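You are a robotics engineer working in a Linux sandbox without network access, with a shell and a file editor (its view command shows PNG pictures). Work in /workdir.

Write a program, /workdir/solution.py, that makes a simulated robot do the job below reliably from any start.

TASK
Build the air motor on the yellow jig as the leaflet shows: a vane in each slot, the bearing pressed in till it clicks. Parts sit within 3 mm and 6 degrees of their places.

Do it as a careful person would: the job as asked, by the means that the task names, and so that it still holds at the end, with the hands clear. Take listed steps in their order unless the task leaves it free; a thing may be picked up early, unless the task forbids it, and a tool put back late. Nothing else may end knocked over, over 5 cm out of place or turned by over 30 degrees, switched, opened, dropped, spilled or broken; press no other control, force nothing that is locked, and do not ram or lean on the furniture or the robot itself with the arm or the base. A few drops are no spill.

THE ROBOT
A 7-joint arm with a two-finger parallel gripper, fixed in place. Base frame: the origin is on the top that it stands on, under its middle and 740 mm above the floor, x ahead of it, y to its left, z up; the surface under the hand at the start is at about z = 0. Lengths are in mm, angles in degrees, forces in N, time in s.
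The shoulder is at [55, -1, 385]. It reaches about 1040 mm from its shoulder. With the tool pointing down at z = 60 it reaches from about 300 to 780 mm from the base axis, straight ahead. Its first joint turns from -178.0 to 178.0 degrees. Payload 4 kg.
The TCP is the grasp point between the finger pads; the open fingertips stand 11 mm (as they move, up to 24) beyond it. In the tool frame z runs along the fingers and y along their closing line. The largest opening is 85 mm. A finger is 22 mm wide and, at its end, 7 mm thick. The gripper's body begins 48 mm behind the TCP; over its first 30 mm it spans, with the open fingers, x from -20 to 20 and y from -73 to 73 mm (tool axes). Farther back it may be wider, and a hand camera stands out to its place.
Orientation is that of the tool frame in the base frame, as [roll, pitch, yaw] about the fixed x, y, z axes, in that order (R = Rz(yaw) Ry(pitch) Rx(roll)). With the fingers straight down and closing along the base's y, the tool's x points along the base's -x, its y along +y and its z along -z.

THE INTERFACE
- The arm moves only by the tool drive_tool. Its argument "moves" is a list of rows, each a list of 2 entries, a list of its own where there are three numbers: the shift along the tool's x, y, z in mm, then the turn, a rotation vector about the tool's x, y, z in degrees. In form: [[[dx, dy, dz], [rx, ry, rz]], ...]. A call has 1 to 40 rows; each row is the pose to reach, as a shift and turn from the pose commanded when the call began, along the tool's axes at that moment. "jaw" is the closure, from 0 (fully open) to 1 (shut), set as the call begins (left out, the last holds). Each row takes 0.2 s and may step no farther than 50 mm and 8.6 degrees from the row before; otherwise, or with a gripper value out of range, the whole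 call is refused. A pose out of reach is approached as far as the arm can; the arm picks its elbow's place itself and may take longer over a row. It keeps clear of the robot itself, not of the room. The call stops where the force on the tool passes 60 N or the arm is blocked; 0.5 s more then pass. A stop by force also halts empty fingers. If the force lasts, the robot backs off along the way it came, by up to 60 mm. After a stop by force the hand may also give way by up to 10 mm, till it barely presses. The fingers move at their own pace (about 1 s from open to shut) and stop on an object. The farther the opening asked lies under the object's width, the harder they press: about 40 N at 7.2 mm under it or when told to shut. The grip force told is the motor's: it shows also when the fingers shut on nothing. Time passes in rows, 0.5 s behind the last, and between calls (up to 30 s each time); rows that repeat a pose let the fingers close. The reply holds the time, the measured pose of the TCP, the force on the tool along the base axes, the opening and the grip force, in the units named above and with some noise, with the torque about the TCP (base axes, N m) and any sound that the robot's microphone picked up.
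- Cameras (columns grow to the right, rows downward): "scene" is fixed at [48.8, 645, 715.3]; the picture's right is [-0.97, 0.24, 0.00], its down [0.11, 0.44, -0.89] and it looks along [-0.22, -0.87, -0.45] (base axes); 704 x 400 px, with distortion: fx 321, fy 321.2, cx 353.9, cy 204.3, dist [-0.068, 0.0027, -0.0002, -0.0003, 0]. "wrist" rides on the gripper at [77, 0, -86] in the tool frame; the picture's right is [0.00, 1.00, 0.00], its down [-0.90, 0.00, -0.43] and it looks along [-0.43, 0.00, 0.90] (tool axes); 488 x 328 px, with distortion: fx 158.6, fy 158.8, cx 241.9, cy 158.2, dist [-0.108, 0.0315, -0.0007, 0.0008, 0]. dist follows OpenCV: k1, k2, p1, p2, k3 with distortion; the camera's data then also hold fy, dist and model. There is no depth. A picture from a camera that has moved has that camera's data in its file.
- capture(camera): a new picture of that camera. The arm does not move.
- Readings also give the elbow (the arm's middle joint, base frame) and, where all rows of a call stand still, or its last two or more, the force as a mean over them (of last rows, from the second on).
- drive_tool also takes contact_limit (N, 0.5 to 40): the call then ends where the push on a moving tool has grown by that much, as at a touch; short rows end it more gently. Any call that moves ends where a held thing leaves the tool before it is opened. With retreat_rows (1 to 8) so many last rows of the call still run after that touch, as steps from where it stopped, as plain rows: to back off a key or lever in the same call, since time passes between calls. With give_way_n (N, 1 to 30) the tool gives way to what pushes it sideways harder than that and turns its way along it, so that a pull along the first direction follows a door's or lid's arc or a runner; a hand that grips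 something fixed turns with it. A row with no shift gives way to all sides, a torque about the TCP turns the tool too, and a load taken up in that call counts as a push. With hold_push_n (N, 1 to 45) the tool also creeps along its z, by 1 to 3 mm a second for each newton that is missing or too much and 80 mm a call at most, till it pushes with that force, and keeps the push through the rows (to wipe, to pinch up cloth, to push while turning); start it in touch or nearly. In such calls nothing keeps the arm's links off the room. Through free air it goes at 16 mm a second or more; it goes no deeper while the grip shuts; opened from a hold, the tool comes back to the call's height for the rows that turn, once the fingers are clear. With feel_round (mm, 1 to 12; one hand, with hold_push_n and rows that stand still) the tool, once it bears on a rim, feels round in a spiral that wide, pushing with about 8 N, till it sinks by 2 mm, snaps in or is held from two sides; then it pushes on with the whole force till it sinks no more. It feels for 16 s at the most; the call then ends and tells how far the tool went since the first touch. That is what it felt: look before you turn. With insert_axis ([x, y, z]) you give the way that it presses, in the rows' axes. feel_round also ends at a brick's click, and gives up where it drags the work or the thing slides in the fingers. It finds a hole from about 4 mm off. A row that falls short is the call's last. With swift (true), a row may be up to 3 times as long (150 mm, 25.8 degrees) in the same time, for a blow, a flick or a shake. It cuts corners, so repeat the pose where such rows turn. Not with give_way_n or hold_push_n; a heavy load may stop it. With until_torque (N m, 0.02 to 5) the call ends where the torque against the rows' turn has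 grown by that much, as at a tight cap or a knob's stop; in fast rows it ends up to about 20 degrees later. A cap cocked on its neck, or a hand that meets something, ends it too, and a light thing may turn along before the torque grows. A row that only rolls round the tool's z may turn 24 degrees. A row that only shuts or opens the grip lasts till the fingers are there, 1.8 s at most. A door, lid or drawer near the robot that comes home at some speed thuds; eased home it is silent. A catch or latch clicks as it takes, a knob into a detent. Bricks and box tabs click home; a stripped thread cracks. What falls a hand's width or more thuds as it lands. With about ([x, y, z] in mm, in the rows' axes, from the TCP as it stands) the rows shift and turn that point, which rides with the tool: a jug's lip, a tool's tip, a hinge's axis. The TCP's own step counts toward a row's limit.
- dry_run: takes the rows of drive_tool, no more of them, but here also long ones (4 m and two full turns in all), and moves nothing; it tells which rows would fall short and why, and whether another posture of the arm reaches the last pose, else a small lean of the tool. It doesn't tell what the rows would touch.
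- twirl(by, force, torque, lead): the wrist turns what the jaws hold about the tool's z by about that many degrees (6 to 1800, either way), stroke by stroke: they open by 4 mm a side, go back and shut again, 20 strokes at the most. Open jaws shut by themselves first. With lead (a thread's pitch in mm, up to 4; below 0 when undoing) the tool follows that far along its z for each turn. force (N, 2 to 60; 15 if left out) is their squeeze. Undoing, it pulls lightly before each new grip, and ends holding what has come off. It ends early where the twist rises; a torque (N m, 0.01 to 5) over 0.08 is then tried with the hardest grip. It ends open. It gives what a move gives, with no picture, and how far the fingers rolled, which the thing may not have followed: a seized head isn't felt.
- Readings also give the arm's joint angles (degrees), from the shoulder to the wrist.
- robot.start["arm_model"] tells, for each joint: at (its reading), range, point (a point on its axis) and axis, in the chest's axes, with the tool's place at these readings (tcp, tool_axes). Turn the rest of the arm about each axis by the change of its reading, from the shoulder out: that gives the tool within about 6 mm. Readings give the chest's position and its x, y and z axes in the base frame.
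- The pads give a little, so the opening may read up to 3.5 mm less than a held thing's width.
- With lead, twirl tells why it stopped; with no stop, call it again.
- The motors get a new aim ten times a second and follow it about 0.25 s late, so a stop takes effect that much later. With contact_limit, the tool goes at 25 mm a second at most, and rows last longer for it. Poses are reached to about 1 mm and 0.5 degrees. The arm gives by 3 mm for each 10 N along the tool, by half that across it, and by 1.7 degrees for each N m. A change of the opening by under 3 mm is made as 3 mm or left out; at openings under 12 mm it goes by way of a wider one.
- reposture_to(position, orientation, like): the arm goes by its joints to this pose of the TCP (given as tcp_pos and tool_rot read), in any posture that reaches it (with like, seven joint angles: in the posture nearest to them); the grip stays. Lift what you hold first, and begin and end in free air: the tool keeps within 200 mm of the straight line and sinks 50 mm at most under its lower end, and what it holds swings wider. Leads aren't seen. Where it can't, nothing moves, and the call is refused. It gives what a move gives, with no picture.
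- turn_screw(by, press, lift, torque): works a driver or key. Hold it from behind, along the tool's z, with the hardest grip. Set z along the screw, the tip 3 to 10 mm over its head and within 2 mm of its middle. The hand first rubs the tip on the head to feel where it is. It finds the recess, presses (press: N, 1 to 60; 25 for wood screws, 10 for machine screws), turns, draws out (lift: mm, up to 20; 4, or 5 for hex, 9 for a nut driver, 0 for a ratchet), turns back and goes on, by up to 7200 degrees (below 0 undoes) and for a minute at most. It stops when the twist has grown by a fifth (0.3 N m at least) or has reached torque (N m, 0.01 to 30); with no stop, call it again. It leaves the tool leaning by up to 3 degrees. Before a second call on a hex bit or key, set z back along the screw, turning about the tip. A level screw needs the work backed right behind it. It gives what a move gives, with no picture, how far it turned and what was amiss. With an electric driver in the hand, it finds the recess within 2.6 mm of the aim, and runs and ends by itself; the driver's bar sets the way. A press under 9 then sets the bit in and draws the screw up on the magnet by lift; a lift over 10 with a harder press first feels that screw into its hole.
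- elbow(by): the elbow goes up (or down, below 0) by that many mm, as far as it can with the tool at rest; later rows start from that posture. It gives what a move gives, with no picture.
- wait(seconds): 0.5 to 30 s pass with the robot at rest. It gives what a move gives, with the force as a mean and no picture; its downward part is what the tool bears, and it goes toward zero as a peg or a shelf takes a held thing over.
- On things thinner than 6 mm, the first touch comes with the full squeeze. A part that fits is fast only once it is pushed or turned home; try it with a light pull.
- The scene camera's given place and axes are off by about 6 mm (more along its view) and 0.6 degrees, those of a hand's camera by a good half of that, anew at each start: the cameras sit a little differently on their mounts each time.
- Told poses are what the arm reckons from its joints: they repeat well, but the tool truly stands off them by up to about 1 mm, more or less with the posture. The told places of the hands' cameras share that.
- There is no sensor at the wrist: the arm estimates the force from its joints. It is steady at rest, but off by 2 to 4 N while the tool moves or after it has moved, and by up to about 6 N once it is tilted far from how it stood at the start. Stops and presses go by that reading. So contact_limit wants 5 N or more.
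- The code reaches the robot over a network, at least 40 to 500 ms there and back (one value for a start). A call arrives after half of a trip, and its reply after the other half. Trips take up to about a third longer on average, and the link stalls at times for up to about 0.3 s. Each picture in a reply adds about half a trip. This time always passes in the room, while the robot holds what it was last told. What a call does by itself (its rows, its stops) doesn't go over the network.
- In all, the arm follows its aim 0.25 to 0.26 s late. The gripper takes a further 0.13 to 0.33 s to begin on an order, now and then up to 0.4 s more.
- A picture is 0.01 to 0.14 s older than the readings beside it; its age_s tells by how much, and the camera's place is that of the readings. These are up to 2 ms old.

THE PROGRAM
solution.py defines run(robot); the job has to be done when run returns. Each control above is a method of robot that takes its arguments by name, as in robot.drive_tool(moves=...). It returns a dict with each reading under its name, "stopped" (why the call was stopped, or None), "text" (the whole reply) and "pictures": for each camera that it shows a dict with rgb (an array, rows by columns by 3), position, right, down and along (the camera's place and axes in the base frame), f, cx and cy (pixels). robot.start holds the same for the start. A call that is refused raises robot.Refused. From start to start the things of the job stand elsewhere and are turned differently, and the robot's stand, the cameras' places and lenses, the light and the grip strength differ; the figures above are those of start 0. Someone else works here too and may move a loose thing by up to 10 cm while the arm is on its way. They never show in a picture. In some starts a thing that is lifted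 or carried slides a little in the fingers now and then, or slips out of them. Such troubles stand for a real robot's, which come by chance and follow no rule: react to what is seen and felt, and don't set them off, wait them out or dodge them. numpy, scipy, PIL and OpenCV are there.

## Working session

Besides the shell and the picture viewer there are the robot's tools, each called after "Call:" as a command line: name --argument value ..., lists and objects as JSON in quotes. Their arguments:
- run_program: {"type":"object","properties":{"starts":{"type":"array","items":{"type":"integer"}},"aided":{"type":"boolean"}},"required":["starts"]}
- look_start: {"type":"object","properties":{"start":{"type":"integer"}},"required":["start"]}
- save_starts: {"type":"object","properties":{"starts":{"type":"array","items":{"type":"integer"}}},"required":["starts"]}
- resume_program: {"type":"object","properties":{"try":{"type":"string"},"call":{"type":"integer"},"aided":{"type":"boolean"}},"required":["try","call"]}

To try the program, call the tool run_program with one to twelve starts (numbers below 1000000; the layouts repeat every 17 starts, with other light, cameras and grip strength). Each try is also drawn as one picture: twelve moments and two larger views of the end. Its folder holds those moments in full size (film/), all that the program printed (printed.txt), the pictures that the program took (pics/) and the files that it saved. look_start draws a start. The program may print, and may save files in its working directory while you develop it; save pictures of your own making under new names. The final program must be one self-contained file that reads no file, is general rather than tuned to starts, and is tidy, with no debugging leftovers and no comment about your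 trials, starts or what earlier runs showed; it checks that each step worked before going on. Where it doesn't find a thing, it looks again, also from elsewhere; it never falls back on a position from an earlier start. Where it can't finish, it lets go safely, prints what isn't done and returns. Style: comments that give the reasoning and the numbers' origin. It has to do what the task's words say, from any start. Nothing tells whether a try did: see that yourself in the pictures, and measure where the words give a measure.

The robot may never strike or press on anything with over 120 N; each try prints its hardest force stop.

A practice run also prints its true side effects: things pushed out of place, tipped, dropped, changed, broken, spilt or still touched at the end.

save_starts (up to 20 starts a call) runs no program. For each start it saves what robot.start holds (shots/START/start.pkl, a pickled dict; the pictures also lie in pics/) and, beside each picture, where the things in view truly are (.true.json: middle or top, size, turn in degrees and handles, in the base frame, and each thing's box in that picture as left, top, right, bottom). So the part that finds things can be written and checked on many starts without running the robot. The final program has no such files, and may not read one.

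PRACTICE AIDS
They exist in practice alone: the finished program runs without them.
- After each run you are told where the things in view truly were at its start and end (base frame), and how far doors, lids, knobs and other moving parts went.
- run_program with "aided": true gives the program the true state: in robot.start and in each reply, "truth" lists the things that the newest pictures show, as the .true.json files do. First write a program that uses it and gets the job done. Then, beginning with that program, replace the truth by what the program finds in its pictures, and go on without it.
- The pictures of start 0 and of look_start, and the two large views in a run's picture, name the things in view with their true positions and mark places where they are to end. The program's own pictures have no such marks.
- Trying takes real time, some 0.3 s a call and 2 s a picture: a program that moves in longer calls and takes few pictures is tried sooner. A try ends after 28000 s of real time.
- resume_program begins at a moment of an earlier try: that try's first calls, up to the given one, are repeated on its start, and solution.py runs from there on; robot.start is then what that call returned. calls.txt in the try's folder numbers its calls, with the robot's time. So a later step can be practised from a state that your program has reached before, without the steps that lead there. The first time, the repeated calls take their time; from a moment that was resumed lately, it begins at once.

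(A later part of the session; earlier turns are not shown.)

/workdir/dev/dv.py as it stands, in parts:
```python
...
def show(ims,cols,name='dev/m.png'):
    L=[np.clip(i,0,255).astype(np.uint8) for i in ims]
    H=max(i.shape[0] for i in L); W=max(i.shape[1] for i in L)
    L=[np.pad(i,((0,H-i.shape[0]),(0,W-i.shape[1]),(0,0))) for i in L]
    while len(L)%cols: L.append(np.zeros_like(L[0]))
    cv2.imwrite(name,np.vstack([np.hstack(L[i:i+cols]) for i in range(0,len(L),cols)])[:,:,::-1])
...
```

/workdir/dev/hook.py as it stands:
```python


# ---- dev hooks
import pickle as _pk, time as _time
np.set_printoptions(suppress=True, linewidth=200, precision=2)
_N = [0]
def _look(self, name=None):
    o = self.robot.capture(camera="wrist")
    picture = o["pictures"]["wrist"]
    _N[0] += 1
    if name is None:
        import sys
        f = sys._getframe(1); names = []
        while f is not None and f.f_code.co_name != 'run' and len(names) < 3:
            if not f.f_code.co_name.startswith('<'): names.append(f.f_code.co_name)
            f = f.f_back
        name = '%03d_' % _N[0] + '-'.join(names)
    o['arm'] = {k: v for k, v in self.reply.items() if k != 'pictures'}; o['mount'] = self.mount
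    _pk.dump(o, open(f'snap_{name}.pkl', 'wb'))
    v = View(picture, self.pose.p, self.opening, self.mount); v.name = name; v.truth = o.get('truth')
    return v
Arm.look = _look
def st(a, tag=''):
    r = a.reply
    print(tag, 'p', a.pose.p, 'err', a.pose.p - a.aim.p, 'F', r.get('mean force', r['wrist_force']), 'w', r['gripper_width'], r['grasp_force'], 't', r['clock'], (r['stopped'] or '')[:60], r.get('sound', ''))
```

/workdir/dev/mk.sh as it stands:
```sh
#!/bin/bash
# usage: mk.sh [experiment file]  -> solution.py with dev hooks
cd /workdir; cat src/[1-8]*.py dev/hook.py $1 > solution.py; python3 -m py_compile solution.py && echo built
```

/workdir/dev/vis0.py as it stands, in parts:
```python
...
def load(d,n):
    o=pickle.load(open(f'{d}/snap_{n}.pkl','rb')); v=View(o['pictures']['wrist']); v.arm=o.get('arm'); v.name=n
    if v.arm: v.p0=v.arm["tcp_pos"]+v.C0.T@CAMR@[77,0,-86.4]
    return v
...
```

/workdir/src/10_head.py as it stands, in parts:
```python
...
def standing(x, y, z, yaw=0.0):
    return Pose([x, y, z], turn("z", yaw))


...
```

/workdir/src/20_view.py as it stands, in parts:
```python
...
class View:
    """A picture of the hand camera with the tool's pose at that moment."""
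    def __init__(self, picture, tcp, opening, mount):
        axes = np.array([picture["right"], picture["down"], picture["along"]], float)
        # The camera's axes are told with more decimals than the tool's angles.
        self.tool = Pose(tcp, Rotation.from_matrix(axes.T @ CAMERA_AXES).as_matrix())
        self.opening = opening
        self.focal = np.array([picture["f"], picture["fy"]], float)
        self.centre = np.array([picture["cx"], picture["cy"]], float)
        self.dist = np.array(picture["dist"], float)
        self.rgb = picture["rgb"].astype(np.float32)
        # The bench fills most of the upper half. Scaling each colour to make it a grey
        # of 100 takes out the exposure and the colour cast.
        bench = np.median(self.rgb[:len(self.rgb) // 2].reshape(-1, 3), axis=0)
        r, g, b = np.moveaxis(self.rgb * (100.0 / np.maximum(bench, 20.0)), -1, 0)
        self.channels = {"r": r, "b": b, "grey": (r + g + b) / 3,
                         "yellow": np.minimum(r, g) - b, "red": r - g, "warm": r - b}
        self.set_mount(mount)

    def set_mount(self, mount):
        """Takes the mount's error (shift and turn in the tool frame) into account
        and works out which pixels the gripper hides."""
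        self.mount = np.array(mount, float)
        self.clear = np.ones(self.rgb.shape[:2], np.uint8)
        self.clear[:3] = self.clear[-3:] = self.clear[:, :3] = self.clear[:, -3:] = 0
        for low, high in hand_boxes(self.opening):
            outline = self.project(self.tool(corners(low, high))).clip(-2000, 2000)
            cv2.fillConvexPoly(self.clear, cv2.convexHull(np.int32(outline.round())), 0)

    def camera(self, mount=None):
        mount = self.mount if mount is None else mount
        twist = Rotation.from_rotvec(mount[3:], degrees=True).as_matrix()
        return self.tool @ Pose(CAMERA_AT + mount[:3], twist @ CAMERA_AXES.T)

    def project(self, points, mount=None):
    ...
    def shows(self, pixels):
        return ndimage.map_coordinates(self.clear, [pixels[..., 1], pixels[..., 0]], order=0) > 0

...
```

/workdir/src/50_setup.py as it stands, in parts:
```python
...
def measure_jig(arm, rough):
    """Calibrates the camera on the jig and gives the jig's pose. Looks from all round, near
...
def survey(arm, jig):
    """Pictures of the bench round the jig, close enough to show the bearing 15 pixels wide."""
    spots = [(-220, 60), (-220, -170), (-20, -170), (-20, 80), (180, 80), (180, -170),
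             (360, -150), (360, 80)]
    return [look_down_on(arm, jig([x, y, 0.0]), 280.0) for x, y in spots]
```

Call:
run_program --starts '[1,8,9]' --aided true

```text
start 1: the program ran to its end; ended at 94 s after 59 calls; force stops 0; side effects: none; picture: runs/011_start1/film.png
truly, at the start (base frame, mm): slotted rotor middle [381.0, -291.0, 38.0], turned -26.0 degrees; motor cylinder middle [483.0, 52.0, 19.0], turned -14.0 degrees; fibre vane middle [565.0, -343.0, 25.0], turned 73.0 degrees; fibre vane middle [599.0, -354.0, 25.0], turned 73.0 degrees; fibre vane middle [634.0, -364.0, 25.0], turned 73.0 degrees; fibre vane middle [668.0, -374.0, 25.0], turned 73.0 degrees; fibre vane middle [703.0, -384.0, 25.0], turned 73.0 degrees; fibre vane middle [737.0, -395.0, 25.0], turned 73.0 degrees; end plate middle [542.0, -484.0, 8.0], turned 125.0 degrees; rotor bearing middle [483.0, -285.0, 4.0], turned -175.0 degrees; leaflet middle [755.0, 3.0, 133.0], turned -45.0 degrees; rotor block middle [354.0, 0.0, 15.0], turned -45.0 degrees
truly, at the end (base frame, mm): slotted rotor middle [381.0, -291.0, 38.0], turned -26.0 degrees; fibre vane middle [565.0, -343.0, 25.0], turned 73.0 degrees; fibre vane middle [599.0, -354.0, 25.0], turned 73.0 degrees; fibre vane middle [634.0, -364.0, 25.0], turned 73.0 degrees; fibre vane middle [668.0, -374.0, 25.0], turned 73.0 degrees; fibre vane middle [703.0, -384.0, 25.0], turned 73.0 degrees; fibre vane middle [737.0, -395.0, 25.0], turned 73.0 degrees; end plate middle [542.0, -484.0, 8.0], turned 125.0 degrees; vane rack middle [651.0, -369.0, 10.0], turned -17.0 degrees; leaflet middle [755.0, 3.0, 133.0], turned -45.0 degrees
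jig [ 452.35 -183.94    0.  ] -45.15 mount [ 0.49  5.67 -6.18 -0.29 -0.4   0.07]
{'stopped': None, 'text': 'would fall short: row 2 (row 2: joint 4 at its end (1 is at the shoulder); short by 811.0 mm and 0.0 degrees; no clear posture reaches the last pose from here)', 'would fall short': 'row 2 (row 2: joint 4 at its end (1 is at the shoulder); short by 811.0 mm and 0.0 degrees; no clear posture reaches the last pose from here)', 'truth': [{'name': 'slotted rotor', 'centre': [381.0, -291.0, 38.0], 'size': [36.0, 36.0, 76.0], 'yaw': -26.0, 'tilt': 0, 'foot_top_z': [0.0, 76.0]}, {'name': 'fibre vane', 'centre': [565.0, -343.0, 25.0], 'size': [10.0, 3.0, 38.0], 'yaw': 73.0, 'tilt': 0, 'foot_top_z': [6.0, 44.0]}, {'name': 'fibre vane', 'centre': [599.0, -354.0, 25.0], 'size': [10.0, 3.0, 38.0], 'yaw': 73.0, 'tilt': 0, 'foot_top_z': [6.0, 44.0]}, {'name': 'fibre vane', 'centre': [634.0, -364.0, 25.0], 'size': [10.0, 3.0, 38.0], 'yaw': 73.0, 'tilt': 0, 'foot_top_z': [6.0, 44.0]}, {'name': 'fibre vane', 'centre': [668.0, -374.0, 25.0], 'size': [10.0, 3.0, 38.0], 'yaw': 73.0, 'tilt': 0, 'foot_top_z': [6.0, 44.0]}, {'name': 'fibre vane', 'centre': [703.0, -384.0, 25.0], 'size': [10.0, 3.0, 38.0], 'yaw': 73.0, 'tilt': 0, 'foot_top_z': [6.0, 44.0]}, {'name': 'fibre vane', 'centre': [737.0, -395.0, 25.0], 'size': [10.0, 3.0, 38.0], 'yaw': 73.0, 'tilt': 0, 'foot_top_z': [6.0, 44.0]}, {'name': 'end plate', 'centre': [542.0, -484.0, 8.0], 'size': [54.0, 54.0, 15.0], 'yaw': 125.0, 'tilt': 0, 'foot_top_z': [0.0, 15.0]}, {'name': 'vane rack', 'centre': [651.0, -369.0, 10.0], 'size': [220.0, 40.0, 19.0], 'yaw': -17.0, 'tilt': 0, 'foot_top_z': [0.0, 19.0]}, {'name': 'leaflet', 'centre': [755.0, 3.0, 133.0], 'size': [420.0, 193.0, 265.0], 'yaw': -45.0, 'tilt': 0, 'foot_top_z': [0.0, 265.0]}],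 'pictures': {}}

start 8: the program ran to its end; ended at 89 s after 56 calls; force stops 0; side effects: none; picture: runs/011_start8/film.png
truly, at the start (base frame, mm): slotted rotor middle [260.0, -130.0, 38.0], turned 61.0 degrees; motor cylinder middle [144.0, -153.0, 19.0], turned 80.0 degrees; fibre vane middle [449.0, -288.0, 25.0], turned 45.0 degrees; fibre vane middle [475.0, -313.0, 25.0], turned 45.0 degrees; fibre vane middle [551.0, -390.0, 25.0], turned 45.0 degrees; fibre vane middle [577.0, -415.0, 25.0], turned 45.0 degrees; end plate middle [437.0, -84.0, 8.0], turned -155.0 degrees; rotor bearing middle [302.0, -264.0, 4.0], turned 64.0 degrees; vane rack middle [513.0, -351.0, 10.0], turned -45.0 degrees
truly, at the end (base frame, mm): slotted rotor middle [260.0, -130.0, 38.0], turned 61.0 degrees; fibre vane middle [449.0, -288.0, 25.0], turned 45.0 degrees; fibre vane middle [475.0, -313.0, 25.0], turned 45.0 degrees; fibre vane middle [500.0, -339.0, 25.0], turned 45.0 degrees; fibre vane middle [526.0, -364.0, 25.0], turned 45.0 degrees; fibre vane middle [551.0, -390.0, 25.0], turned 45.0 degrees; fibre vane middle [577.0, -415.0, 25.0], turned 45.0 degrees; end plate middle [437.0, -84.0, 8.0], turned -155.0 degrees; rotor bearing middle [302.0, -264.0, 4.0], turned 64.0 degrees; vane rack middle [513.0, -351.0, 10.0], turned -45.0 degrees
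jig [ 382.06 -183.75    0.  ] -44.72 mount [-2.2   0.78 -0.38 -0.07 -0.24 -0.25]

start 9: the program ran to its end; ended at 97 s after 58 calls; force stops 0; side effects: none; picture: runs/011_start9/film.png
truly, at the start (base frame, mm): slotted rotor middle [591.0, -278.0, 18.0], turned -124.0 degrees; motor cylinder middle [362.0, -192.0, 19.0], turned 38.0 degrees; fibre vane middle [507.0, -423.0, 25.0], turned 78.0 degrees; fibre vane middle [543.0, -430.0, 25.0], turned 78.0 degrees; fibre vane middle [578.0, -438.0, 25.0], turned 78.0 degrees; fibre vane middle [613.0, -445.0, 25.0], turned 78.0 degrees; fibre vane middle [648.0, -453.0, 25.0], turned 78.0 degrees; fibre vane middle [684.0, -460.0, 25.0], turned 78.0 degrees; end plate middle [504.0, -118.0, 8.0], turned 16.0 degrees; rotor bearing middle [695.0, -311.0, 4.0], turned 74.0 degrees
truly, at the end (base frame, mm): slotted rotor middle [591.0, -278.0, 18.0], turned -124.0 degrees; motor cylinder middle [362.0, -192.0, 19.0], turned 38.0 degrees; fibre vane middle [507.0, -423.0, 25.0], turned 78.0 degrees; fibre vane middle [543.0, -430.0, 25.0], turned 78.0 degrees; fibre vane middle [578.0, -438.0, 25.0], turned 78.0 degrees; fibre vane middle [613.0, -445.0, 25.0], turned 78.0 degrees; fibre vane middle [648.0, -453.0, 25.0], turned 78.0 degrees; fibre vane middle [684.0, -460.0, 25.0], turned 78.0 degrees; end plate middle [504.0, -118.0, 8.0], turned 16.0 degrees; rotor bearing middle [695.0, -311.0, 4.0], turned 74.0 degrees; vane rack middle [596.0, -441.0, 10.0], turned -12.0 degrees
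jig [ 487.31 -219.06    0.  ] -44.91 mount [-4.12 -1.98 -2.98 -0.38 -0.28  0.19]
```

```bash
cd /workdir; ls runs; ls runs/011*/ | tr '\n' ' '
```

```text
002_start1
003_start1
004_start1
005_start1
006_start1
007_start1
008_start1
009_start1
010_start1
011_start1
011_start8
011_start9
runs/011_start1/: calls.txt film film.png jig.pkl pics printed.txt snap_001_measure_jig.pkl snap_002_measure_jig.pkl snap_003_measure_jig.pkl snap_004_measure_jig.pkl snap_005_measure_jig.pkl snap_006_measure_jig.pkl snap_007_measure_jig.pkl snap_008_measure_jig.pkl snap_009_look_down_on-survey.pkl snap_010_look_down_on-survey.pkl snap_011_look_down_on-survey.pkl snap_012_look_down_on-survey.pkl snap_013_look_down_on-survey.pkl snap_014_look_down_on-survey.pkl snap_015_look_down_on-survey.pkl snap_016_look_down_on-survey.pkl snap_B0.pkl snap_B1.pkl snap_C0.pkl snap_C1.pkl snap_E0.pkl snap_E1.pkl snap_R0.pkl snap_R1.pkl snap_V0.pkl snap_V1.pkl snap_V2.pkl snap_V3.pkl solution.py  runs/011_start8/: calls.txt film film.png jig.pkl pics printed.txt snap_001_measure_jig.pkl snap_002_measure_jig.pkl snap_003_measure_jig.pkl snap_004_measure_jig.pkl snap_005_measure_jig.pkl snap_006_measure_jig.pkl snap_007_measure_jig.pkl snap_008_measure_jig.pkl snap_009_look_down_on-survey.pkl snap_010_look_down_on-survey.pkl snap_011_look_down_on-survey.pkl snap_012_look_down_on-survey.pkl snap_013_look_down_on-survey.pkl snap_014_look_down_on-survey.pkl snap_015_look_down_on-survey.pkl snap_016_look_down_on-survey.pkl snap_B0.pkl snap_B1.pkl snap_C0.pkl snap_C1.pkl snap_E0.pkl snap_E1.pkl snap_R0.pkl snap_R1.pkl snap_V0.pkl snap_V1.pkl snap_V2.pkl snap_V3.pkl solution.py  runs/011_start9/: calls.txt film film.png jig.pkl pics printed.txt snap_001_search_jig.pkl snap_002_measure_jig.pkl snap_003_measure_jig.pkl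 snap_004_measure_jig.pkl snap_005_measure_jig.pkl snap_006_measure_jig.pkl snap_007_measure_jig.pkl snap_008_measure_jig.pkl snap_009_measure_jig.pkl snap_010_look_down_on-survey.pkl snap_011_look_down_on-survey.pkl snap_012_look_down_on-survey.pkl snap_013_look_down_on-survey.pkl snap_014_look_down_on-survey.pkl snap_015_look_down_on-survey.pkl snap_016_look_down_on-survey.pkl snap_017_look_down_on-survey.pkl snap_B0.pkl snap_B1.pkl snap_C0.pkl snap_C1.pkl snap_E0.pkl snap_E1.pkl snap_R0.pkl snap_R1.pkl snap_V0.pkl snap_V1.pkl snap_V2.pkl snap_V3.pkl solution.py 
```

```bash
cd /workdir; sed -i '/abs(jig.p\[0\] - 452)/,$d' dev/e5.py; dev/mk.sh dev/e5.py
```

```text
built
```

Call:
run_program --starts '[0,2,3,4,5,6,7]' --aided true

```text
start 0: the program ran to its end; ended at 96 s after 58 calls; force stops 0; side effects: none; picture: runs/012_start0/film.png
truly, at the start (base frame, mm): slotted rotor middle [591.0, -326.0, 38.0], turned -67.0 degrees; motor cylinder middle [387.0, -353.0, 19.0], turned 144.0 degrees; end plate middle [528.0, -187.0, 8.0], turned -117.0 degrees; rotor bearing middle [443.0, -565.0, 4.0], turned -164.0 degrees
truly, at the end (base frame, mm): slotted rotor middle [591.0, -326.0, 38.0], turned -67.0 degrees; motor cylinder middle [387.0, -353.0, 19.0], turned 144.0 degrees; fibre vane middle [552.0, -405.0, 25.0], turned 41.0 degrees; fibre vane middle [576.0, -432.0, 25.0], turned 41.0 degrees; fibre vane middle [600.0, -459.0, 25.0], turned 41.0 degrees; fibre vane middle [624.0, -486.0, 25.0], turned 41.0 degrees; fibre vane middle [648.0, -513.0, 25.0], turned 41.0 degrees; fibre vane middle [672.0, -540.0, 25.0], turned 41.0 degrees; end plate middle [528.0, -187.0, 8.0], turned -117.0 degrees; rotor bearing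 middle [443.0, -565.0, 4.0], turned -164.0 degrees; vane rack middle [612.0, -472.0, 10.0], turned -49.0 degrees; leaflet middle [705.0, -115.0, 133.0], turned -41.0 degrees
jig [ 452.45 -254.35    0.  ] -44.99 mount [-5.03 -1.11  8.33  0.16 -0.09 -0.21]

start 2: the program ran to its end; ended at 91 s after 56 calls; force stops 0; side effects: none; picture: runs/012_start2/film.png
truly, at the start (base frame, mm): slotted rotor middle [335.0, -153.0, 46.0], turned 58.0 degrees; motor cylinder middle [251.0, -203.0, 19.0], turned 54.0 degrees; fibre vane middle [545.0, -257.0, 25.0], turned 46.0 degrees; fibre vane middle [571.0, -282.0, 25.0], turned 46.0 degrees; fibre vane middle [597.0, -307.0, 25.0], turned 46.0 degrees; fibre vane middle [623.0, -332.0, 25.0], turned 46.0 degrees; fibre vane middle [649.0, -357.0, 25.0], turned 46.0 degrees; end plate middle [366.0, -316.0, 8.0], turned 174.0 degrees; rotor bearing middle [533.0, -64.0, 4.0], turned -141.0 degrees; vane rack middle [584.0, -295.0, 10.0], turned -44.0 degrees
truly, at the end (base frame, mm): slotted rotor middle [335.0, -153.0, 46.0], turned 58.0 degrees; motor cylinder middle [251.0, -203.0, 19.0], turned 54.0 degrees; fibre vane middle [519.0, -232.0, 25.0], turned 46.0 degrees; fibre vane middle [545.0, -257.0, 25.0], turned 46.0 degrees; fibre vane middle [571.0, -282.0, 25.0], turned 46.0 degrees; fibre vane middle [597.0, -307.0, 25.0], turned 46.0 degrees; fibre vane middle [623.0, -332.0, 25.0], turned 46.0 degrees; fibre vane middle [649.0, -357.0, 25.0], turned 46.0 degrees; end plate middle [366.0, -316.0, 8.0], turned 174.0 degrees; rotor bearing middle [533.0, -64.0, 4.0], turned -141.0 degrees; vane rack middle [584.0, -295.0, 10.0], turned -44.0 degrees
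jig [ 381.72 -183.74    0.  ] -44.94 mount [ 2.58  0.12 -3.28 -0.48  0.11 -0.21]

start 3: the program ran to its end; ended at 104 s after 56 calls; force stops 0; side effects: none; picture: runs/012_start3/film.png
truly, at the start (base frame, mm): slotted rotor middle [104.0, -249.0, 38.0], turned 101.0 degrees; motor cylinder middle [16.0, -390.0, 19.0], turned 179.0 degrees; fibre vane middle [216.0, -632.0, 25.0], turned -9.0 degrees; fibre vane middle [210.0, -667.0, 25.0], turned -9.0 degrees; fibre vane middle [205.0, -703.0, 25.0], turned -9.0 degrees; fibre vane middle [199.0, -738.0, 25.0], turned -9.0 degrees; fibre vane middle [193.0, -774.0, 25.0], turned -9.0 degrees; fibre vane middle [187.0, -809.0, 25.0], turned -9.0 degrees; end plate middle [288.0, -408.0, 8.0], turned -165.0 degrees; rotor bearing middle [102.0, -344.0, 4.0], turned 78.0 degrees; rotor block middle [200.0, -250.0, 15.0], turned -90.0 degrees; leaflet middle [484.0, -460.0, 133.0], turned -91.0 degrees; vane rack middle [202.0, -720.0, 10.0], turned -99.0 degrees
truly, at the end (base frame, mm): slotted rotor middle [104.0, -249.0, 38.0], turned 101.0 degrees; motor cylinder middle [16.0, -390.0, 19.0], turned 179.0 degrees; fibre vane middle [216.0, -632.0, 25.0], turned -9.0 degrees; fibre vane middle [210.0, -667.0, 25.0], turned -9.0 degrees; fibre vane middle [205.0, -703.0, 25.0], turned -9.0 degrees; fibre vane middle [199.0, -738.0, 25.0], turned -9.0 degrees; fibre vane middle [193.0, -774.0, 25.0], turned -9.0 degrees; fibre vane middle [187.0, -809.0, 25.0], turned -9.0 degrees; end plate middle [288.0, -408.0, 8.0], turned -165.0 degrees; rotor bearing middle [102.0, -344.0, 4.0], turned 78.0 degrees; vane rack middle [202.0, -720.0, 10.0], turned -99.0 degrees;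 leaflet middle [484.0, -460.0, 133.0], turned -91.0 degrees
jig [ 139.98 -449.92    0.  ] -89.96 mount [-4.24  3.11 -3.57 -0.4   0.1  -0.5 ]

start 4: the program ran to its end; ended at 97 s after 58 calls; force stops 0; side effects: none; picture: runs/012_start4/film.png
truly, at the start (base frame, mm): slotted rotor middle [403.0, -97.0, 38.0], turned 35.0 degrees; motor cylinder middle [353.0, -239.0, 19.0], turned -158.0 degrees; fibre vane middle [497.0, -273.0, 25.0], turned 22.0 degrees; fibre vane middle [510.0, -307.0, 25.0], turned 22.0 degrees; fibre vane middle [524.0, -340.0, 25.0], turned 22.0 degrees; fibre vane middle [537.0, -374.0, 25.0], turned 22.0 degrees; fibre vane middle [550.0, -407.0, 25.0], turned 22.0 degrees; fibre vane middle [564.0, -441.0, 25.0], turned 22.0 degrees; end plate middle [476.0, 65.0, 8.0], turned -46.0 degrees; rotor bearing middle [502.0, -458.0, 4.0], turned -45.0 degrees; leaflet middle [703.0, 102.0, 133.0], turned -44.0 degrees; rotor block middle [389.0, 36.0, 15.0], turned -45.0 degrees
truly, at the end (base frame, mm): slotted rotor middle [403.0, -97.0, 38.0], turned 35.0 degrees; motor cylinder middle [353.0, -239.0, 19.0], turned -158.0 degrees; fibre vane middle [497.0, -273.0, 25.0], turned 22.0 degrees; fibre vane middle [510.0, -307.0, 25.0], turned 22.0 degrees; fibre vane middle [524.0, -340.0, 25.0], turned 22.0 degrees; fibre vane middle [537.0, -374.0, 25.0], turned 22.0 degrees; fibre vane middle [550.0, -407.0, 25.0], turned 22.0 degrees; fibre vane middle [564.0, -441.0, 25.0], turned 22.0 degrees; end plate middle [476.0, 65.0, 8.0], turned -46.0 degrees; rotor bearing middle [502.0, -458.0, 4.0], turned -45.0 degrees; vane rack middle [530.0, -357.0, 10.0], turned -68.0 degrees
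jig [ 487.93 -148.74    0.  ] -44.97 mount [-0.06  0.8   3.57 -0.14 -0.03  0.32]

start 5: the program ran to its end; ended at 110 s after 56 calls; force stops 0; side effects: none; picture: runs/012_start5/film.png
truly, at the start (base frame, mm): slotted rotor middle [326.0, -293.0, 38.0], turned 115.0 degrees; motor cylinder middle [469.0, -137.0, 19.0], turned 68.0 degrees; fibre vane middle [523.0, -403.0, 25.0], turned 70.0 degrees; fibre vane middle [557.0, -415.0, 25.0], turned 70.0 degrees; fibre vane middle [590.0, -428.0, 25.0], turned 70.0 degrees; fibre vane middle [624.0, -440.0, 25.0], turned 70.0 degrees; fibre vane middle [658.0, -453.0, 25.0], turned 70.0 degrees; fibre vane middle [692.0, -465.0, 25.0], turned 70.0 degrees; end plate middle [360.0, -382.0, 8.0], turned 68.0 degrees; rotor bearing middle [638.0, -315.0, 4.0], turned 116.0 degrees; leaflet middle [730.0, -142.0, 133.0], turned -49.0 degrees; rotor block middle [354.0, -71.0, 15.0], turned -45.0 degrees
truly, at the end (base frame, mm): slotted rotor middle [326.0, -293.0, 38.0], turned 115.0 degrees; motor cylinder middle [469.0, -137.0, 19.0], turned 68.0 degrees; fibre vane middle [523.0, -403.0, 25.0], turned 70.0 degrees; fibre vane middle [557.0, -415.0, 25.0], turned 70.0 degrees; fibre vane middle [590.0, -428.0, 25.0], turned 70.0 degrees; fibre vane middle [624.0, -440.0, 25.0], turned 70.0 degrees; fibre vane middle [658.0, -453.0, 25.0], turned 70.0 degrees; fibre vane middle [692.0, -465.0, 25.0], turned 70.0 degrees; end plate middle [360.0, -382.0, 8.0], turned 68.0 degrees; rotor bearing middle [638.0, -315.0, 4.0], turned 116.0 degrees; vane rack middle [607.0, -434.0, 10.0], turned -20.0 degrees; leaflet middle [730.0, -142.0, 133.0], turned -49.0 degrees
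jig [ 453.26 -254.32    0.  ] -45.05 mount [ 1.55 -2.61 -2.2  -0.25 -0.02 -0.14]

start 6: the program ran to its end; ended at 89 s after 56 calls; force stops 0; side effects: none; picture: runs/012_start6/film.png
truly, at the start (base frame, mm): slotted rotor middle [538.0, -81.0, 38.0], turned -15.0 degrees; motor cylinder middle [522.0, 16.0, 19.0], turned -157.0 degrees; fibre vane middle [449.0, -213.0, 25.0], turned 59.0 degrees; fibre vane middle [480.0, -232.0, 25.0], turned 59.0 degrees; fibre vane middle [511.0, -250.0, 25.0], turned 59.0 degrees; fibre vane middle [541.0, -269.0, 25.0], turned 59.0 degrees; fibre vane middle [572.0, -288.0, 25.0], turned 59.0 degrees; fibre vane middle [603.0, -306.0, 25.0], turned 59.0 degrees; end plate middle [344.0, -130.0, 8.0], turned 80.0 degrees; rotor bearing middle [561.0, -157.0, 4.0], turned -95.0 degrees; vane rack middle [526.0, -260.0, 10.0], turned -31.0 degrees
truly, at the end (base frame, mm): slotted rotor middle [538.0, -81.0, 38.0], turned -15.0 degrees; motor cylinder middle [522.0, 16.0, 19.0], turned -157.0 degrees; fibre vane middle [449.0, -213.0, 25.0], turned 59.0 degrees; fibre vane middle [480.0, -232.0, 25.0], turned 59.0 degrees; fibre vane middle [511.0, -250.0, 25.0], turned 59.0 degrees; fibre vane middle [541.0, -269.0, 25.0], turned 59.0 degrees; fibre vane middle [572.0, -288.0, 25.0], turned 59.0 degrees; fibre vane middle [603.0, -306.0, 25.0], turned 59.0 degrees; end plate middle [344.0, -130.0, 8.0], turned 80.0 degrees; rotor bearing middle [561.0, -157.0, 4.0], turned -95.0 degrees; vane rack middle [526.0, -260.0, 10.0], turned -31.0 degrees
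jig [417.04 -76.48   0.  ] -44.94 mount [-1.99 -1.12  2.22 -0.13  0.06 -0.57]

start 7: the program ran to its end; ended at 94 s after 56 calls; force stops 0; side effects: none; picture: runs/012_start7/film.png
truly, at the start (base frame, mm): slotted rotor middle [524.0, -175.0, 38.0], turned 174.0 degrees; motor cylinder middle [238.0, -251.0, 19.0], turned 65.0 degrees; end plate middle [362.0, -421.0, 8.0], turned 121.0 degrees; rotor bearing middle [572.0, -283.0, 4.0], turned -173.0 degrees; vane rack middle [635.0, -431.0, 10.0], turned -20.0 degrees; leaflet middle [736.0, -155.0, 133.0], turned -43.0 degrees; rotor block middle [354.0, -71.0, 15.0], turned -45.0 degrees
truly, at the end (base frame, mm): slotted rotor middle [524.0, -175.0, 38.0], turned 174.0 degrees; motor cylinder middle [238.0, -251.0, 19.0], turned 65.0 degrees; fibre vane middle [550.0, -400.0, 25.0], turned 70.0 degrees; fibre vane middle [584.0, -413.0, 25.0], turned 70.0 degrees; fibre vane middle [618.0, -425.0, 25.0], turned 70.0 degrees; fibre vane middle [652.0, -437.0, 25.0], turned 70.0 degrees; fibre vane middle [685.0, -449.0, 25.0], turned 70.0 degrees; fibre vane middle [719.0, -462.0, 25.0], turned 70.0 degrees; end plate middle [362.0, -421.0, 8.0], turned 121.0 degrees; rotor bearing middle [572.0, -283.0, 4.0], turned -173.0 degrees; vane rack middle [635.0, -431.0, 10.0], turned -20.0 degrees; leaflet middle [736.0, -155.0, 133.0], turned -43.0 degrees
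jig [ 452.17 -254.28    0.  ] -44.93 mount [-2.16  0.02 -0.31  0.01 -0.2   0.46]
```

Call:
run_program --starts '[10,11,12,13,14,15,16]' --aided true

```text
start 10: the program ran to its end; ended at 104 s after 56 calls; force stops 0; side effects: none; picture: runs/013_start10/film.png
truly, at the start (base frame, mm): slotted rotor middle [335.0, -148.0, 38.0], turned 55.0 degrees; motor cylinder middle [436.0, -39.0, 19.0], turned -163.0 degrees; fibre vane middle [350.0, -279.0, 25.0], turned 73.0 degrees; fibre vane middle [385.0, -289.0, 25.0], turned 73.0 degrees; fibre vane middle [419.0, -300.0, 25.0], turned 73.0 degrees; fibre vane middle [453.0, -310.0, 25.0], turned 73.0 degrees; fibre vane middle [488.0, -321.0, 25.0], turned 73.0 degrees; fibre vane middle [522.0, -331.0, 25.0], turned 73.0 degrees; end plate middle [563.0, -155.0, 8.0], turned 38.0 degrees; rotor bearing middle [668.0, -355.0, 4.0], turned -27.0 degrees; vane rack middle [436.0, -305.0, 10.0], turned -17.0 degrees; leaflet middle [705.0, 39.0, 133.0], turned -43.0 degrees; rotor block middle [318.0, 35.0, 15.0], turned -45.0 degrees
truly, at the end (base frame, mm): slotted rotor middle [335.0, -148.0, 38.0], turned 55.0 degrees; motor cylinder middle [436.0, -39.0, 19.0], turned -163.0 degrees; fibre vane middle [350.0, -279.0, 25.0], turned 73.0 degrees; fibre vane middle [385.0, -289.0, 25.0], turned 73.0 degrees; fibre vane middle [419.0, -300.0, 25.0], turned 73.0 degrees; fibre vane middle [453.0, -310.0, 25.0], turned 73.0 degrees; fibre vane middle [488.0, -321.0, 25.0], turned 73.0 degrees; fibre vane middle [522.0, -331.0, 25.0], turned 73.0 degrees; end plate middle [563.0, -155.0, 8.0], turned 38.0 degrees; rotor bearing middle [668.0, -355.0, 4.0], turned -27.0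 degrees; vane rack middle [436.0, -305.0, 10.0], turned -17.0 degrees; rotor block middle [318.0, 35.0, 15.0], turned -45.0 degrees; leaflet middle [705.0, 39.0, 133.0], turned -43.0 degrees
jig [ 416.9  -148.04    0.  ] -44.66 mount [-0.65 -3.95  1.99  0.08  0.2  -0.07]

start 11: the program ran to its end; ended at 96 s after 59 calls; force stops 0; side effects: none; picture: runs/013_start11/film.png
truly, at the start (base frame, mm): slotted rotor middle [451.0, 175.0, 38.0], turned 68.0 degrees; motor cylinder middle [291.0, -107.0, 19.0], turned -58.0 degrees; fibre vane middle [590.0, -10.0, 25.0], turned 90.0 degrees; fibre vane middle [626.0, -10.0, 25.0], turned 90.0 degrees; fibre vane middle [662.0, -10.0, 25.0], turned 90.0 degrees; fibre vane middle [698.0, -10.0, 25.0], turned 90.0 degrees; fibre vane middle [734.0, -10.0, 25.0], turned 90.0 degrees; end plate middle [792.0, 176.0, 8.0], turned -160.0 degrees; rotor bearing middle [668.0, -120.0, 4.0], turned 109.0 degrees; leaflet middle [501.0, 369.0, 133.0], turned 4.0 degrees; rotor block middle [250.0, 100.0, 15.0], turned 0.0 degrees; vane rack middle [680.0, -10.0, 10.0], turned 0.0 degrees
truly, at the end (base frame, mm): slotted rotor middle [451.0, 175.0, 38.0], turned 68.0 degrees; motor cylinder middle [291.0, -107.0, 19.0], turned -58.0 degrees; fibre vane middle [662.0, -10.0, 25.0], turned 90.0 degrees; fibre vane middle [698.0, -10.0, 25.0], turned 90.0 degrees; fibre vane middle [734.0, -10.0, 25.0], turned 90.0 degrees; fibre vane middle [770.0, -10.0, 25.0], turned 90.0 degrees; end plate middle [792.0, 176.0, 8.0], turned -160.0 degrees; rotor bearing middle [668.0, -120.0, 4.0], turned 109.0 degrees; vane rack middle [680.0, -10.0, 10.0], turned 0.0 degrees
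jig [450.09  40.18   0.  ] 0.06 mount [ 2.9   2.26 -2.53  0.06  0.05 -0.02]

start 12: the program ran to its end; ended at 107 s after 56 calls; force stops 0; side effects: none; picture: runs/013_start12/film.png
truly, at the start (base frame, mm): slotted rotor middle [597.0, -254.0, 38.0], turned 72.0 degrees; motor cylinder middle [273.0, -223.0, 19.0], turned -160.0 degrees; fibre vane middle [511.0, -388.0, 25.0], turned 55.0 degrees; fibre vane middle [541.0, -408.0, 25.0], turned 55.0 degrees; fibre vane middle [570.0, -429.0, 25.0], turned 55.0 degrees; fibre vane middle [600.0, -449.0, 25.0], turned 55.0 degrees; fibre vane middle [630.0, -470.0, 25.0], turned 55.0 degrees; fibre vane middle [659.0, -490.0, 25.0], turned 55.0 degrees; end plate middle [484.0, -317.0, 8.0], turned -133.0 degrees; rotor bearing middle [413.0, -400.0, 4.0], turned -133.0 degrees; vane rack middle [585.0, -439.0, 10.0], turned -35.0 degrees
truly, at the end (base frame, mm): slotted rotor middle [597.0, -254.0, 38.0], turned 72.0 degrees; motor cylinder middle [273.0, -223.0, 19.0], turned -160.0 degrees; fibre vane middle [511.0, -388.0, 25.0], turned 55.0 degrees; fibre vane middle [541.0, -408.0, 25.0], turned 55.0 degrees; fibre vane middle [570.0, -429.0, 25.0], turned 55.0 degrees; fibre vane middle [600.0, -449.0, 25.0], turned 55.0 degrees; fibre vane middle [630.0, -470.0, 25.0], turned 55.0 degrees; fibre vane middle [659.0, -490.0, 25.0], turned 55.0 degrees; end plate middle [484.0, -317.0, 8.0], turned -133.0 degrees; rotor bearing middle [413.0, -400.0, 4.0], turned -133.0 degrees; vane rack middle [585.0, -439.0, 10.0], turned -35.0 degrees
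jig [ 416.23 -219.52    0.  ] -44.88 mount [-4.53 -0.02 -0.94 -0.32  0.14 -0.34]

start 13: the program ran to its end; ended at 91 s after 56 calls; force stops 0; side effects: none; picture: runs/013_start13/film.png
truly, at the start (base frame, mm): slotted rotor middle [294.0, 76.0, 38.0], turned -33.0 degrees; motor cylinder middle [303.0, -163.0, 19.0], turned -140.0 degrees; fibre vane middle [488.0, -244.0, 25.0], turned 69.0 degrees; fibre vane middle [521.0, -257.0, 25.0], turned 69.0 degrees; fibre vane middle [555.0, -270.0, 25.0], turned 69.0 degrees; end plate middle [512.0, -488.0, 8.0], turned -67.0 degrees; rotor bearing middle [778.0, -219.0, 4.0], turned 103.0 degrees; leaflet middle [681.0, 70.0, 133.0], turned -31.0 degrees; vane rack middle [572.0, -276.0, 10.0], turned -21.0 degrees; rotor block middle [389.0, 36.0, 15.0], turned -45.0 degrees
truly, at the end (base frame, mm): slotted rotor middle [294.0, 76.0, 38.0], turned -33.0 degrees; motor cylinder middle [303.0, -163.0, 19.0], turned -140.0 degrees; fibre vane middle [488.0, -244.0, 25.0], turned 69.0 degrees; fibre vane middle [521.0, -257.0, 25.0], turned 69.0 degrees; fibre vane middle [555.0, -270.0, 25.0], turned 69.0 degrees; fibre vane middle [588.0, -283.0, 25.0], turned 69.0 degrees; fibre vane middle [622.0, -296.0, 25.0], turned 69.0 degrees; fibre vane middle [655.0, -309.0, 25.0], turned 69.0 degrees; end plate middle [512.0, -488.0, 8.0], turned -67.0 degrees; rotor bearing middle [778.0, -219.0, 4.0], turned 103.0 degrees; vane rack middle [572.0, -276.0, 10.0], turned -21.0 degrees; leaflet middle [681.0, 70.0, 133.0], turned -31.0 degrees; rotor block middle [389.0, 36.0, 15.0], turned -45.0 degrees
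jig [ 487.79 -147.74    0.  ] -44.93 mount [-0.1   0.66  1.22  0.04 -0.07 -0.06]

start 14: the program ran to its end; ended at 94 s after 56 calls; force stops 0; side effects: none; picture: runs/013_start14/film.png
truly, at the start (base frame, mm): slotted rotor middle [571.0, -203.0, 38.0], turned -47.0 degrees; motor cylinder middle [478.0, -27.0, 19.0], turned 165.0 degrees; end plate middle [725.0, -509.0, 8.0], turned 166.0 degrees; rotor bearing middle [679.0, -372.0, 4.0], turned 90.0 degrees; vane rack middle [407.0, -389.0, 10.0], turned -71.0 degrees
truly, at the end (base frame, mm): slotted rotor middle [571.0, -203.0, 38.0], turned -47.0 degrees; motor cylinder middle [478.0, -27.0, 19.0], turned 165.0 degrees; fibre vane middle [378.0, -304.0, 25.0], turned 19.0 degrees; fibre vane middle [390.0, -338.0, 25.0], turned 19.0 degrees; fibre vane middle [401.0, -372.0, 25.0], turned 19.0 degrees; fibre vane middle [413.0, -406.0, 25.0], turned 19.0 degrees; fibre vane middle [425.0, -440.0, 25.0], turned 19.0 degrees; fibre vane middle [437.0, -474.0, 25.0], turned 19.0 degrees; end plate middle [725.0, -509.0, 8.0], turned 166.0 degrees; rotor bearing middle [679.0, -372.0, 4.0], turned 90.0 degrees; vane rack middle [407.0, -389.0, 10.0], turned -71.0 degrees; rotor block middle [354.0, 0.0, 15.0], turned -45.0 degrees
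jig [ 452.47 -183.59    0.  ] -44.95 mount [-2.96  0.26  3.8  -0.38  0.07 -0.04]

start 15: the program ran to its end; ended at 114 s after 59 calls; force stops 0; side effects: none; picture: runs/013_start15/film.png
truly, at the start (base frame, mm): slotted rotor middle [303.0, 390.0, 38.0], turned -64.0 degrees; motor cylinder middle [468.0, 94.0, 19.0], turned 133.0 degrees; fibre vane middle [472.0, 189.0, 25.0], turned 115.0 degrees; fibre vane middle [504.0, 205.0, 25.0], turned 115.0 degrees; fibre vane middle [537.0, 220.0, 25.0], turned 115.0 degrees; fibre vane middle [570.0, 235.0, 25.0], turned 115.0 degrees; end plate middle [637.0, 565.0, 8.0], turned -26.0 degrees; rotor bearing middle [270.0, 325.0, 4.0], turned -164.0 degrees; vane rack middle [553.0, 227.0, 10.0], turned 25.0 degrees
truly, at the end (base frame, mm): slotted rotor middle [303.0, 390.0, 38.0], turned -64.0 degrees; motor cylinder middle [468.0, 94.0, 19.0], turned 133.0 degrees; fibre vane middle [472.0, 189.0, 25.0], turned 115.0 degrees; fibre vane middle [504.0, 205.0, 25.0], turned 115.0 degrees; fibre vane middle [537.0, 220.0, 25.0], turned 115.0 degrees; fibre vane middle [570.0, 235.0, 25.0], turned 115.0 degrees; fibre vane middle [602.0, 250.0, 25.0], turned 115.0 degrees; fibre vane middle [635.0, 265.0, 25.0], turned 115.0 degrees; end plate middle [637.0, 565.0, 8.0], turned -26.0 degrees; rotor bearing middle [270.0, 325.0, 4.0], turned -164.0 degrees; vane rack middle [553.0, 227.0, 10.0], turned 25.0 degrees; rotor block middle [177.0, 177.0, 15.0], turned 45.0 degrees
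jig [360.54 275.44   0.  ] 45.09 mount [ 2.96  3.93 -3.04 -0.31  0.12 -0.32]

start 16: the program ran to its end; ended at 107 s after 57 calls; force stops 0; side effects: none; picture: runs/013_start16/film.png
truly, at the start (base frame, mm): slotted rotor middle [408.0, -248.0, 38.0], turned -111.0 degrees; motor cylinder middle [371.0, -131.0, 19.0], turned -104.0 degrees; fibre vane middle [583.0, -305.0, 25.0], turned 49.0 degrees; fibre vane middle [610.0, -328.0, 25.0], turned 49.0 degrees; fibre vane middle [637.0, -352.0, 25.0], turned 49.0 degrees; fibre vane middle [664.0, -375.0, 25.0], turned 49.0 degrees; fibre vane middle [691.0, -399.0, 25.0], turned 49.0 degrees; fibre vane middle [719.0, -423.0, 25.0], turned 49.0 degrees; end plate middle [646.0, -67.0, 8.0], turned 38.0 degrees; rotor bearing middle [542.0, -476.0, 4.0], turned -69.0 degrees; rotor block middle [424.0, 0.0, 15.0], turned -45.0 degrees; leaflet middle [819.0, -4.0, 133.0], turned -44.0 degrees
truly, at the end (base frame, mm): slotted rotor middle [408.0, -248.0, 38.0], turned -111.0 degrees; motor cylinder middle [371.0, -131.0, 19.0], turned -104.0 degrees; fibre vane middle [583.0, -305.0, 25.0], turned 49.0 degrees; fibre vane middle [610.0, -328.0, 25.0], turned 49.0 degrees; fibre vane middle [637.0, -352.0, 25.0], turned 49.0 degrees; fibre vane middle [664.0, -375.0, 25.0], turned 49.0 degrees; fibre vane middle [691.0, -399.0, 25.0], turned 49.0 degrees; fibre vane middle [719.0, -423.0, 25.0], turned 49.0 degrees; end plate middle [646.0, -67.0, 8.0], turned 38.0 degrees; rotor bearing middle [542.0, -476.0, 4.0], turned -69.0 degrees; vane rack middle [651.0, -364.0, 10.0], turned -41.0 degrees; leaflet middle [819.0, -4.0, 133.0], turned -44.0 degrees
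jig [ 523.29 -183.67    0.  ] -44.96 mount [-1.35  2.11  0.65 -0.72 -0.09 -0.29]
```

```bash
cd /workdir; cat >> dev/dv.py <<'EOF'
def snapview(f,mount=None):
    o=pickle.load(open(f,'rb')); v=View(o['pictures']['wrist'],o['arm']['tcp_pos'],o['arm']['gripper_width'],o['mount'] if mount is None else mount); v.truth=o.get('truth') or []; v.name=os.path.basename(f)[5:-4]; v.arm=o['arm']; return v
class Data:
    def __init__(s,n):
        s.n=n; s.d=[d for d in glob.glob(f'runs/01[123]_start{n}')][0]
        p,y,s.mount=pickle.load(open(s.d+'/jig.pkl','rb')); s.jig=standing(*p,y)
        s.survey=[snapview(f) for f in sorted(glob.glob(s.d+'/snap_*survey.pkl'))]
        s.T={}; s.vanes={}
        for v in s.survey:
            for t in v.truth:
                if t['name']=='fibre vane': s.vanes[tuple(t['centre'])]=t
                else: s.T[t['name']]=t
    def close(s,k): return [snapview(f) for f in sorted(glob.glob(s.d+f'/snap_{k}[0-9].pkl'))]
    def calib(s): return [snapview(f,s.mount) for f in sorted(glob.glob(s.d+'/snap_*measure_jig.pkl'))]
NAME=dict(R='slotted rotor',C='motor cylinder',E='end plate',B='rotor bearing',V='vane rack',K='rotor block',L='leaflet')
EOF
python3 - <<'EOF'
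exec(open('dev/dv.py').read())
ims=[]
for n in (8,0):
    d=Data(n); ims+=[v.rgb for v in d.survey]
show(ims,4)
EOF
```

```text
(no output)
```

View /workdir/dev/m.png

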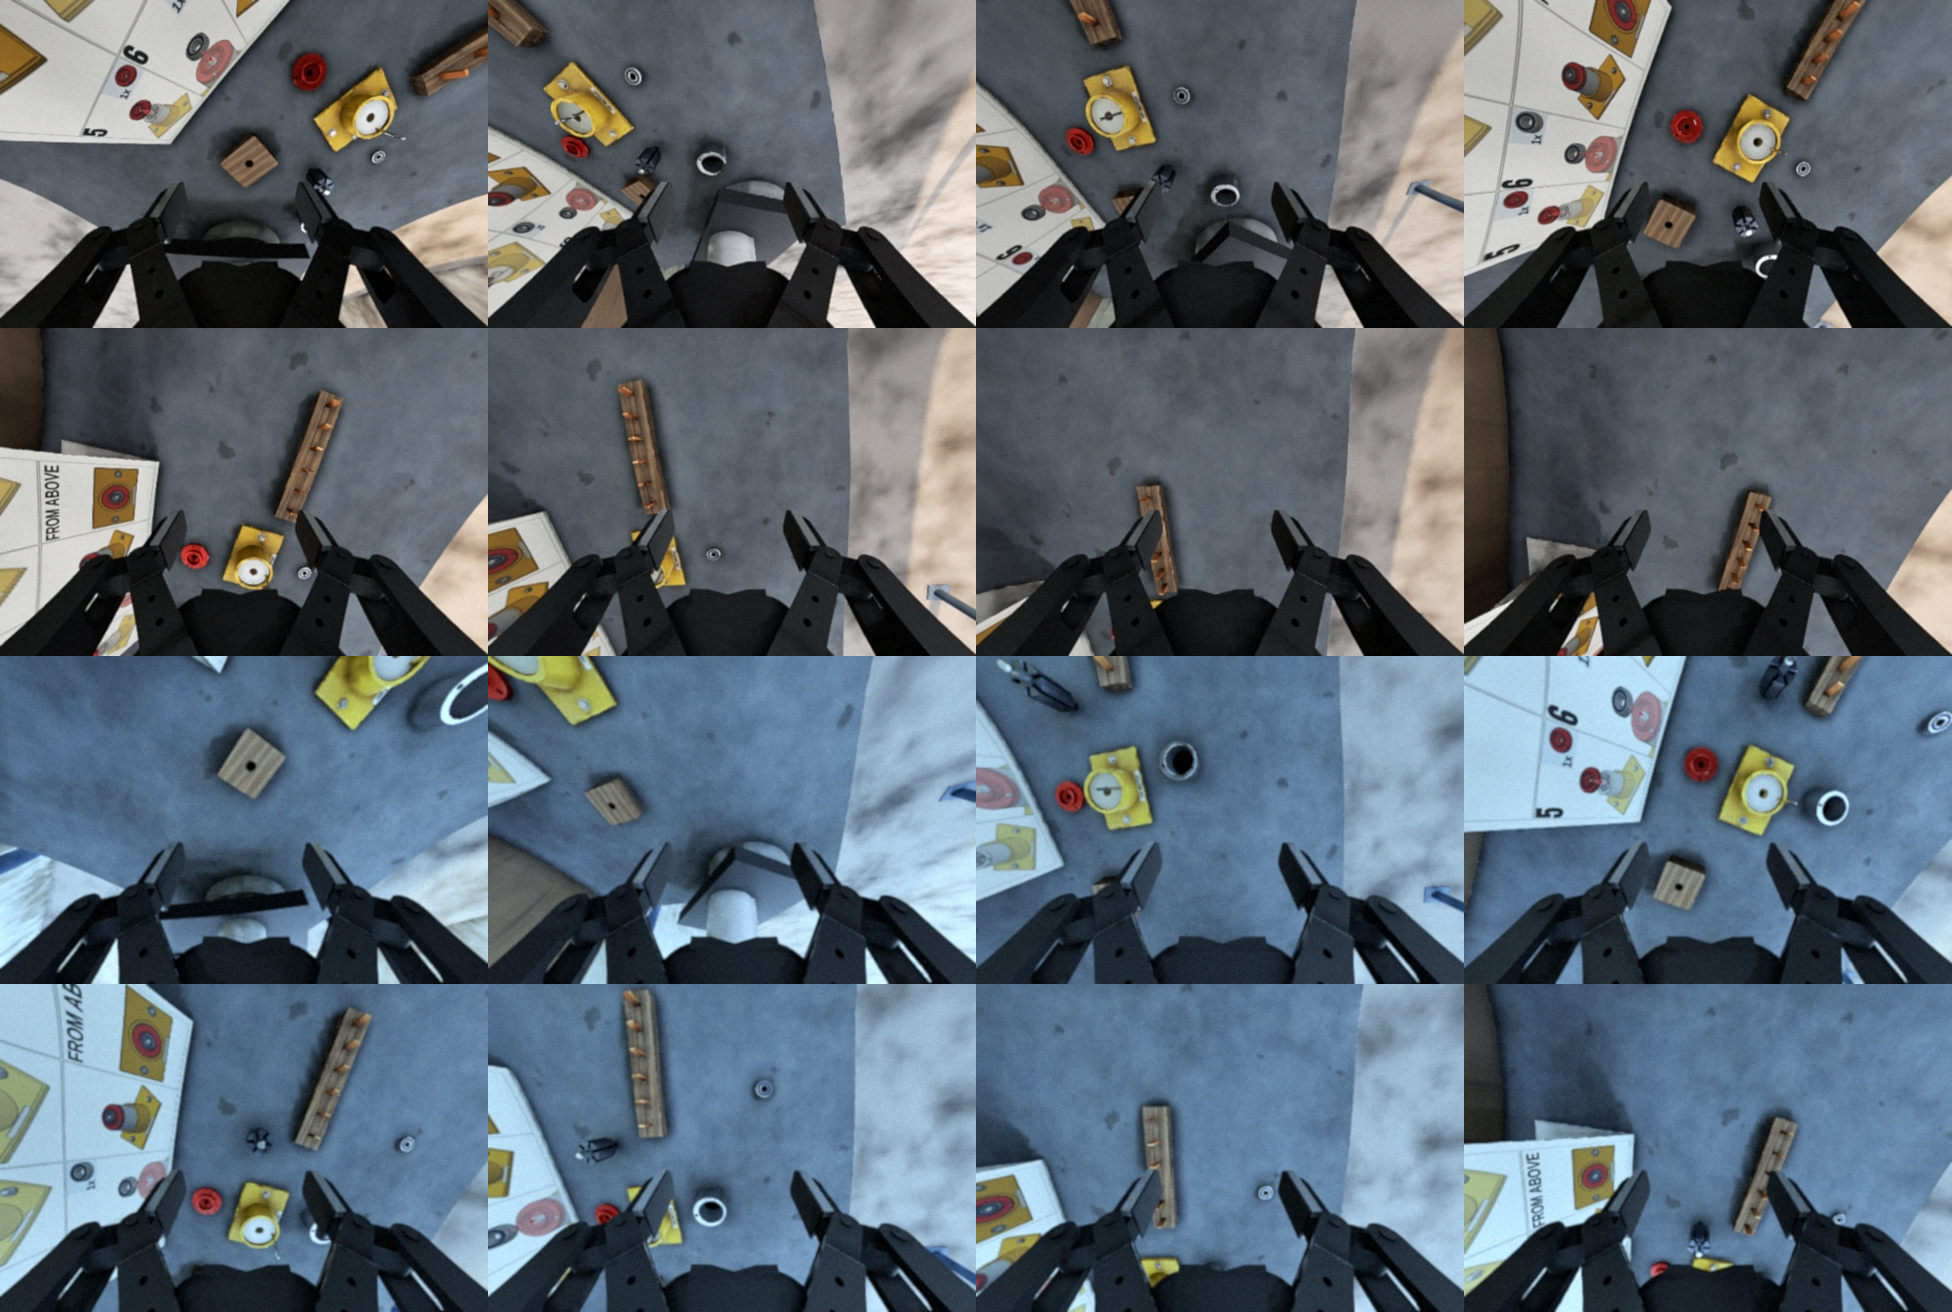

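```bash
cd /workdir; python3 - <<'EOF'
s=open('src/20_view.py').read()
a=s.index('        # The bench fills most'); b=s.index('    def set_mount')
s=s[:a]+'''        self.set_mount(mount)
        # Most of what lies straight under the camera is bench. Scaling each colour to make
        # that a grey of 100 takes out the exposure and the colour cast.
        eye = self.camera().p
        grid = np.linspace(-0.8, 0.8, 40) * eye[2]
        pixels = self.project([[eye[0] + x, eye[1] + y, 0.0] for x in grid for y in grid])
        columns, rows = np.int32(pixels[self.shows(pixels)]).T
        colours = self.rgb[rows, columns]
        usual = np.abs(np.log((colours + 1) / (np.median(colours, 0) + 1))).max(1).argsort()
        bench = np.median(colours[usual[:len(usual) // 2]], 0)
        r, g, b = np.moveaxis(self.rgb * (100.0 / np.maximum(bench, 20.0)), -1, 0)
        self.channels = {"r": r, "b": b, "grey": (r + g + b) / 3,
                         "yellow": np.minimum(r, g) - b, "red": r - g, "warm": r - b}

'''+s[b:]
open('src/20_view.py','w').write(s)
EOF
cat > dev/t10.py <<'EOF'
exec(open('dev/dv.py').read())
import warnings; warnings.simplefilter('ignore')
def mos(d,z,res=1.5):
    X,Y=np.meshgrid(np.arange(-420,540,res),np.arange(330,-380,-res))
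    P=d.jig(np.stack([X,Y,0*X+z],-1)); L=[];Wt=[]
    for v in d.survey:
        uv=v.project(P).astype(np.float32)
        r,b,gr=v.channels['r'],v.channels['b'],v.channels['grey']
        im=cv2.remap(np.dstack([r,3*gr-r-b,b]).astype(np.float32),uv[...,0],uv[...,1],cv2.INTER_LINEAR)
        ok=cv2.remap(v.clear,uv[...,0],uv[...,1],cv2.INTER_NEAREST)>0
        e=v.camera().p; w=ok*(((e[2]-z)/np.linalg.norm(P-e,axis=-1))**6)
        L.append(im*w[...,None]); Wt.append(w)
    return sum(L)/(sum(Wt)+1e-9)[...,None]
ims=[]
for n in (8,0,9):
    d=Data(n); t=time.time(); ims+=[mos(d,z) for z in (8,19,38)]; print(time.time()-t)
show(ims,3)
EOF
python3 dev/t10.py
```

```text
0.9517357349395752
0.8574843406677246
0.783998966217041
```

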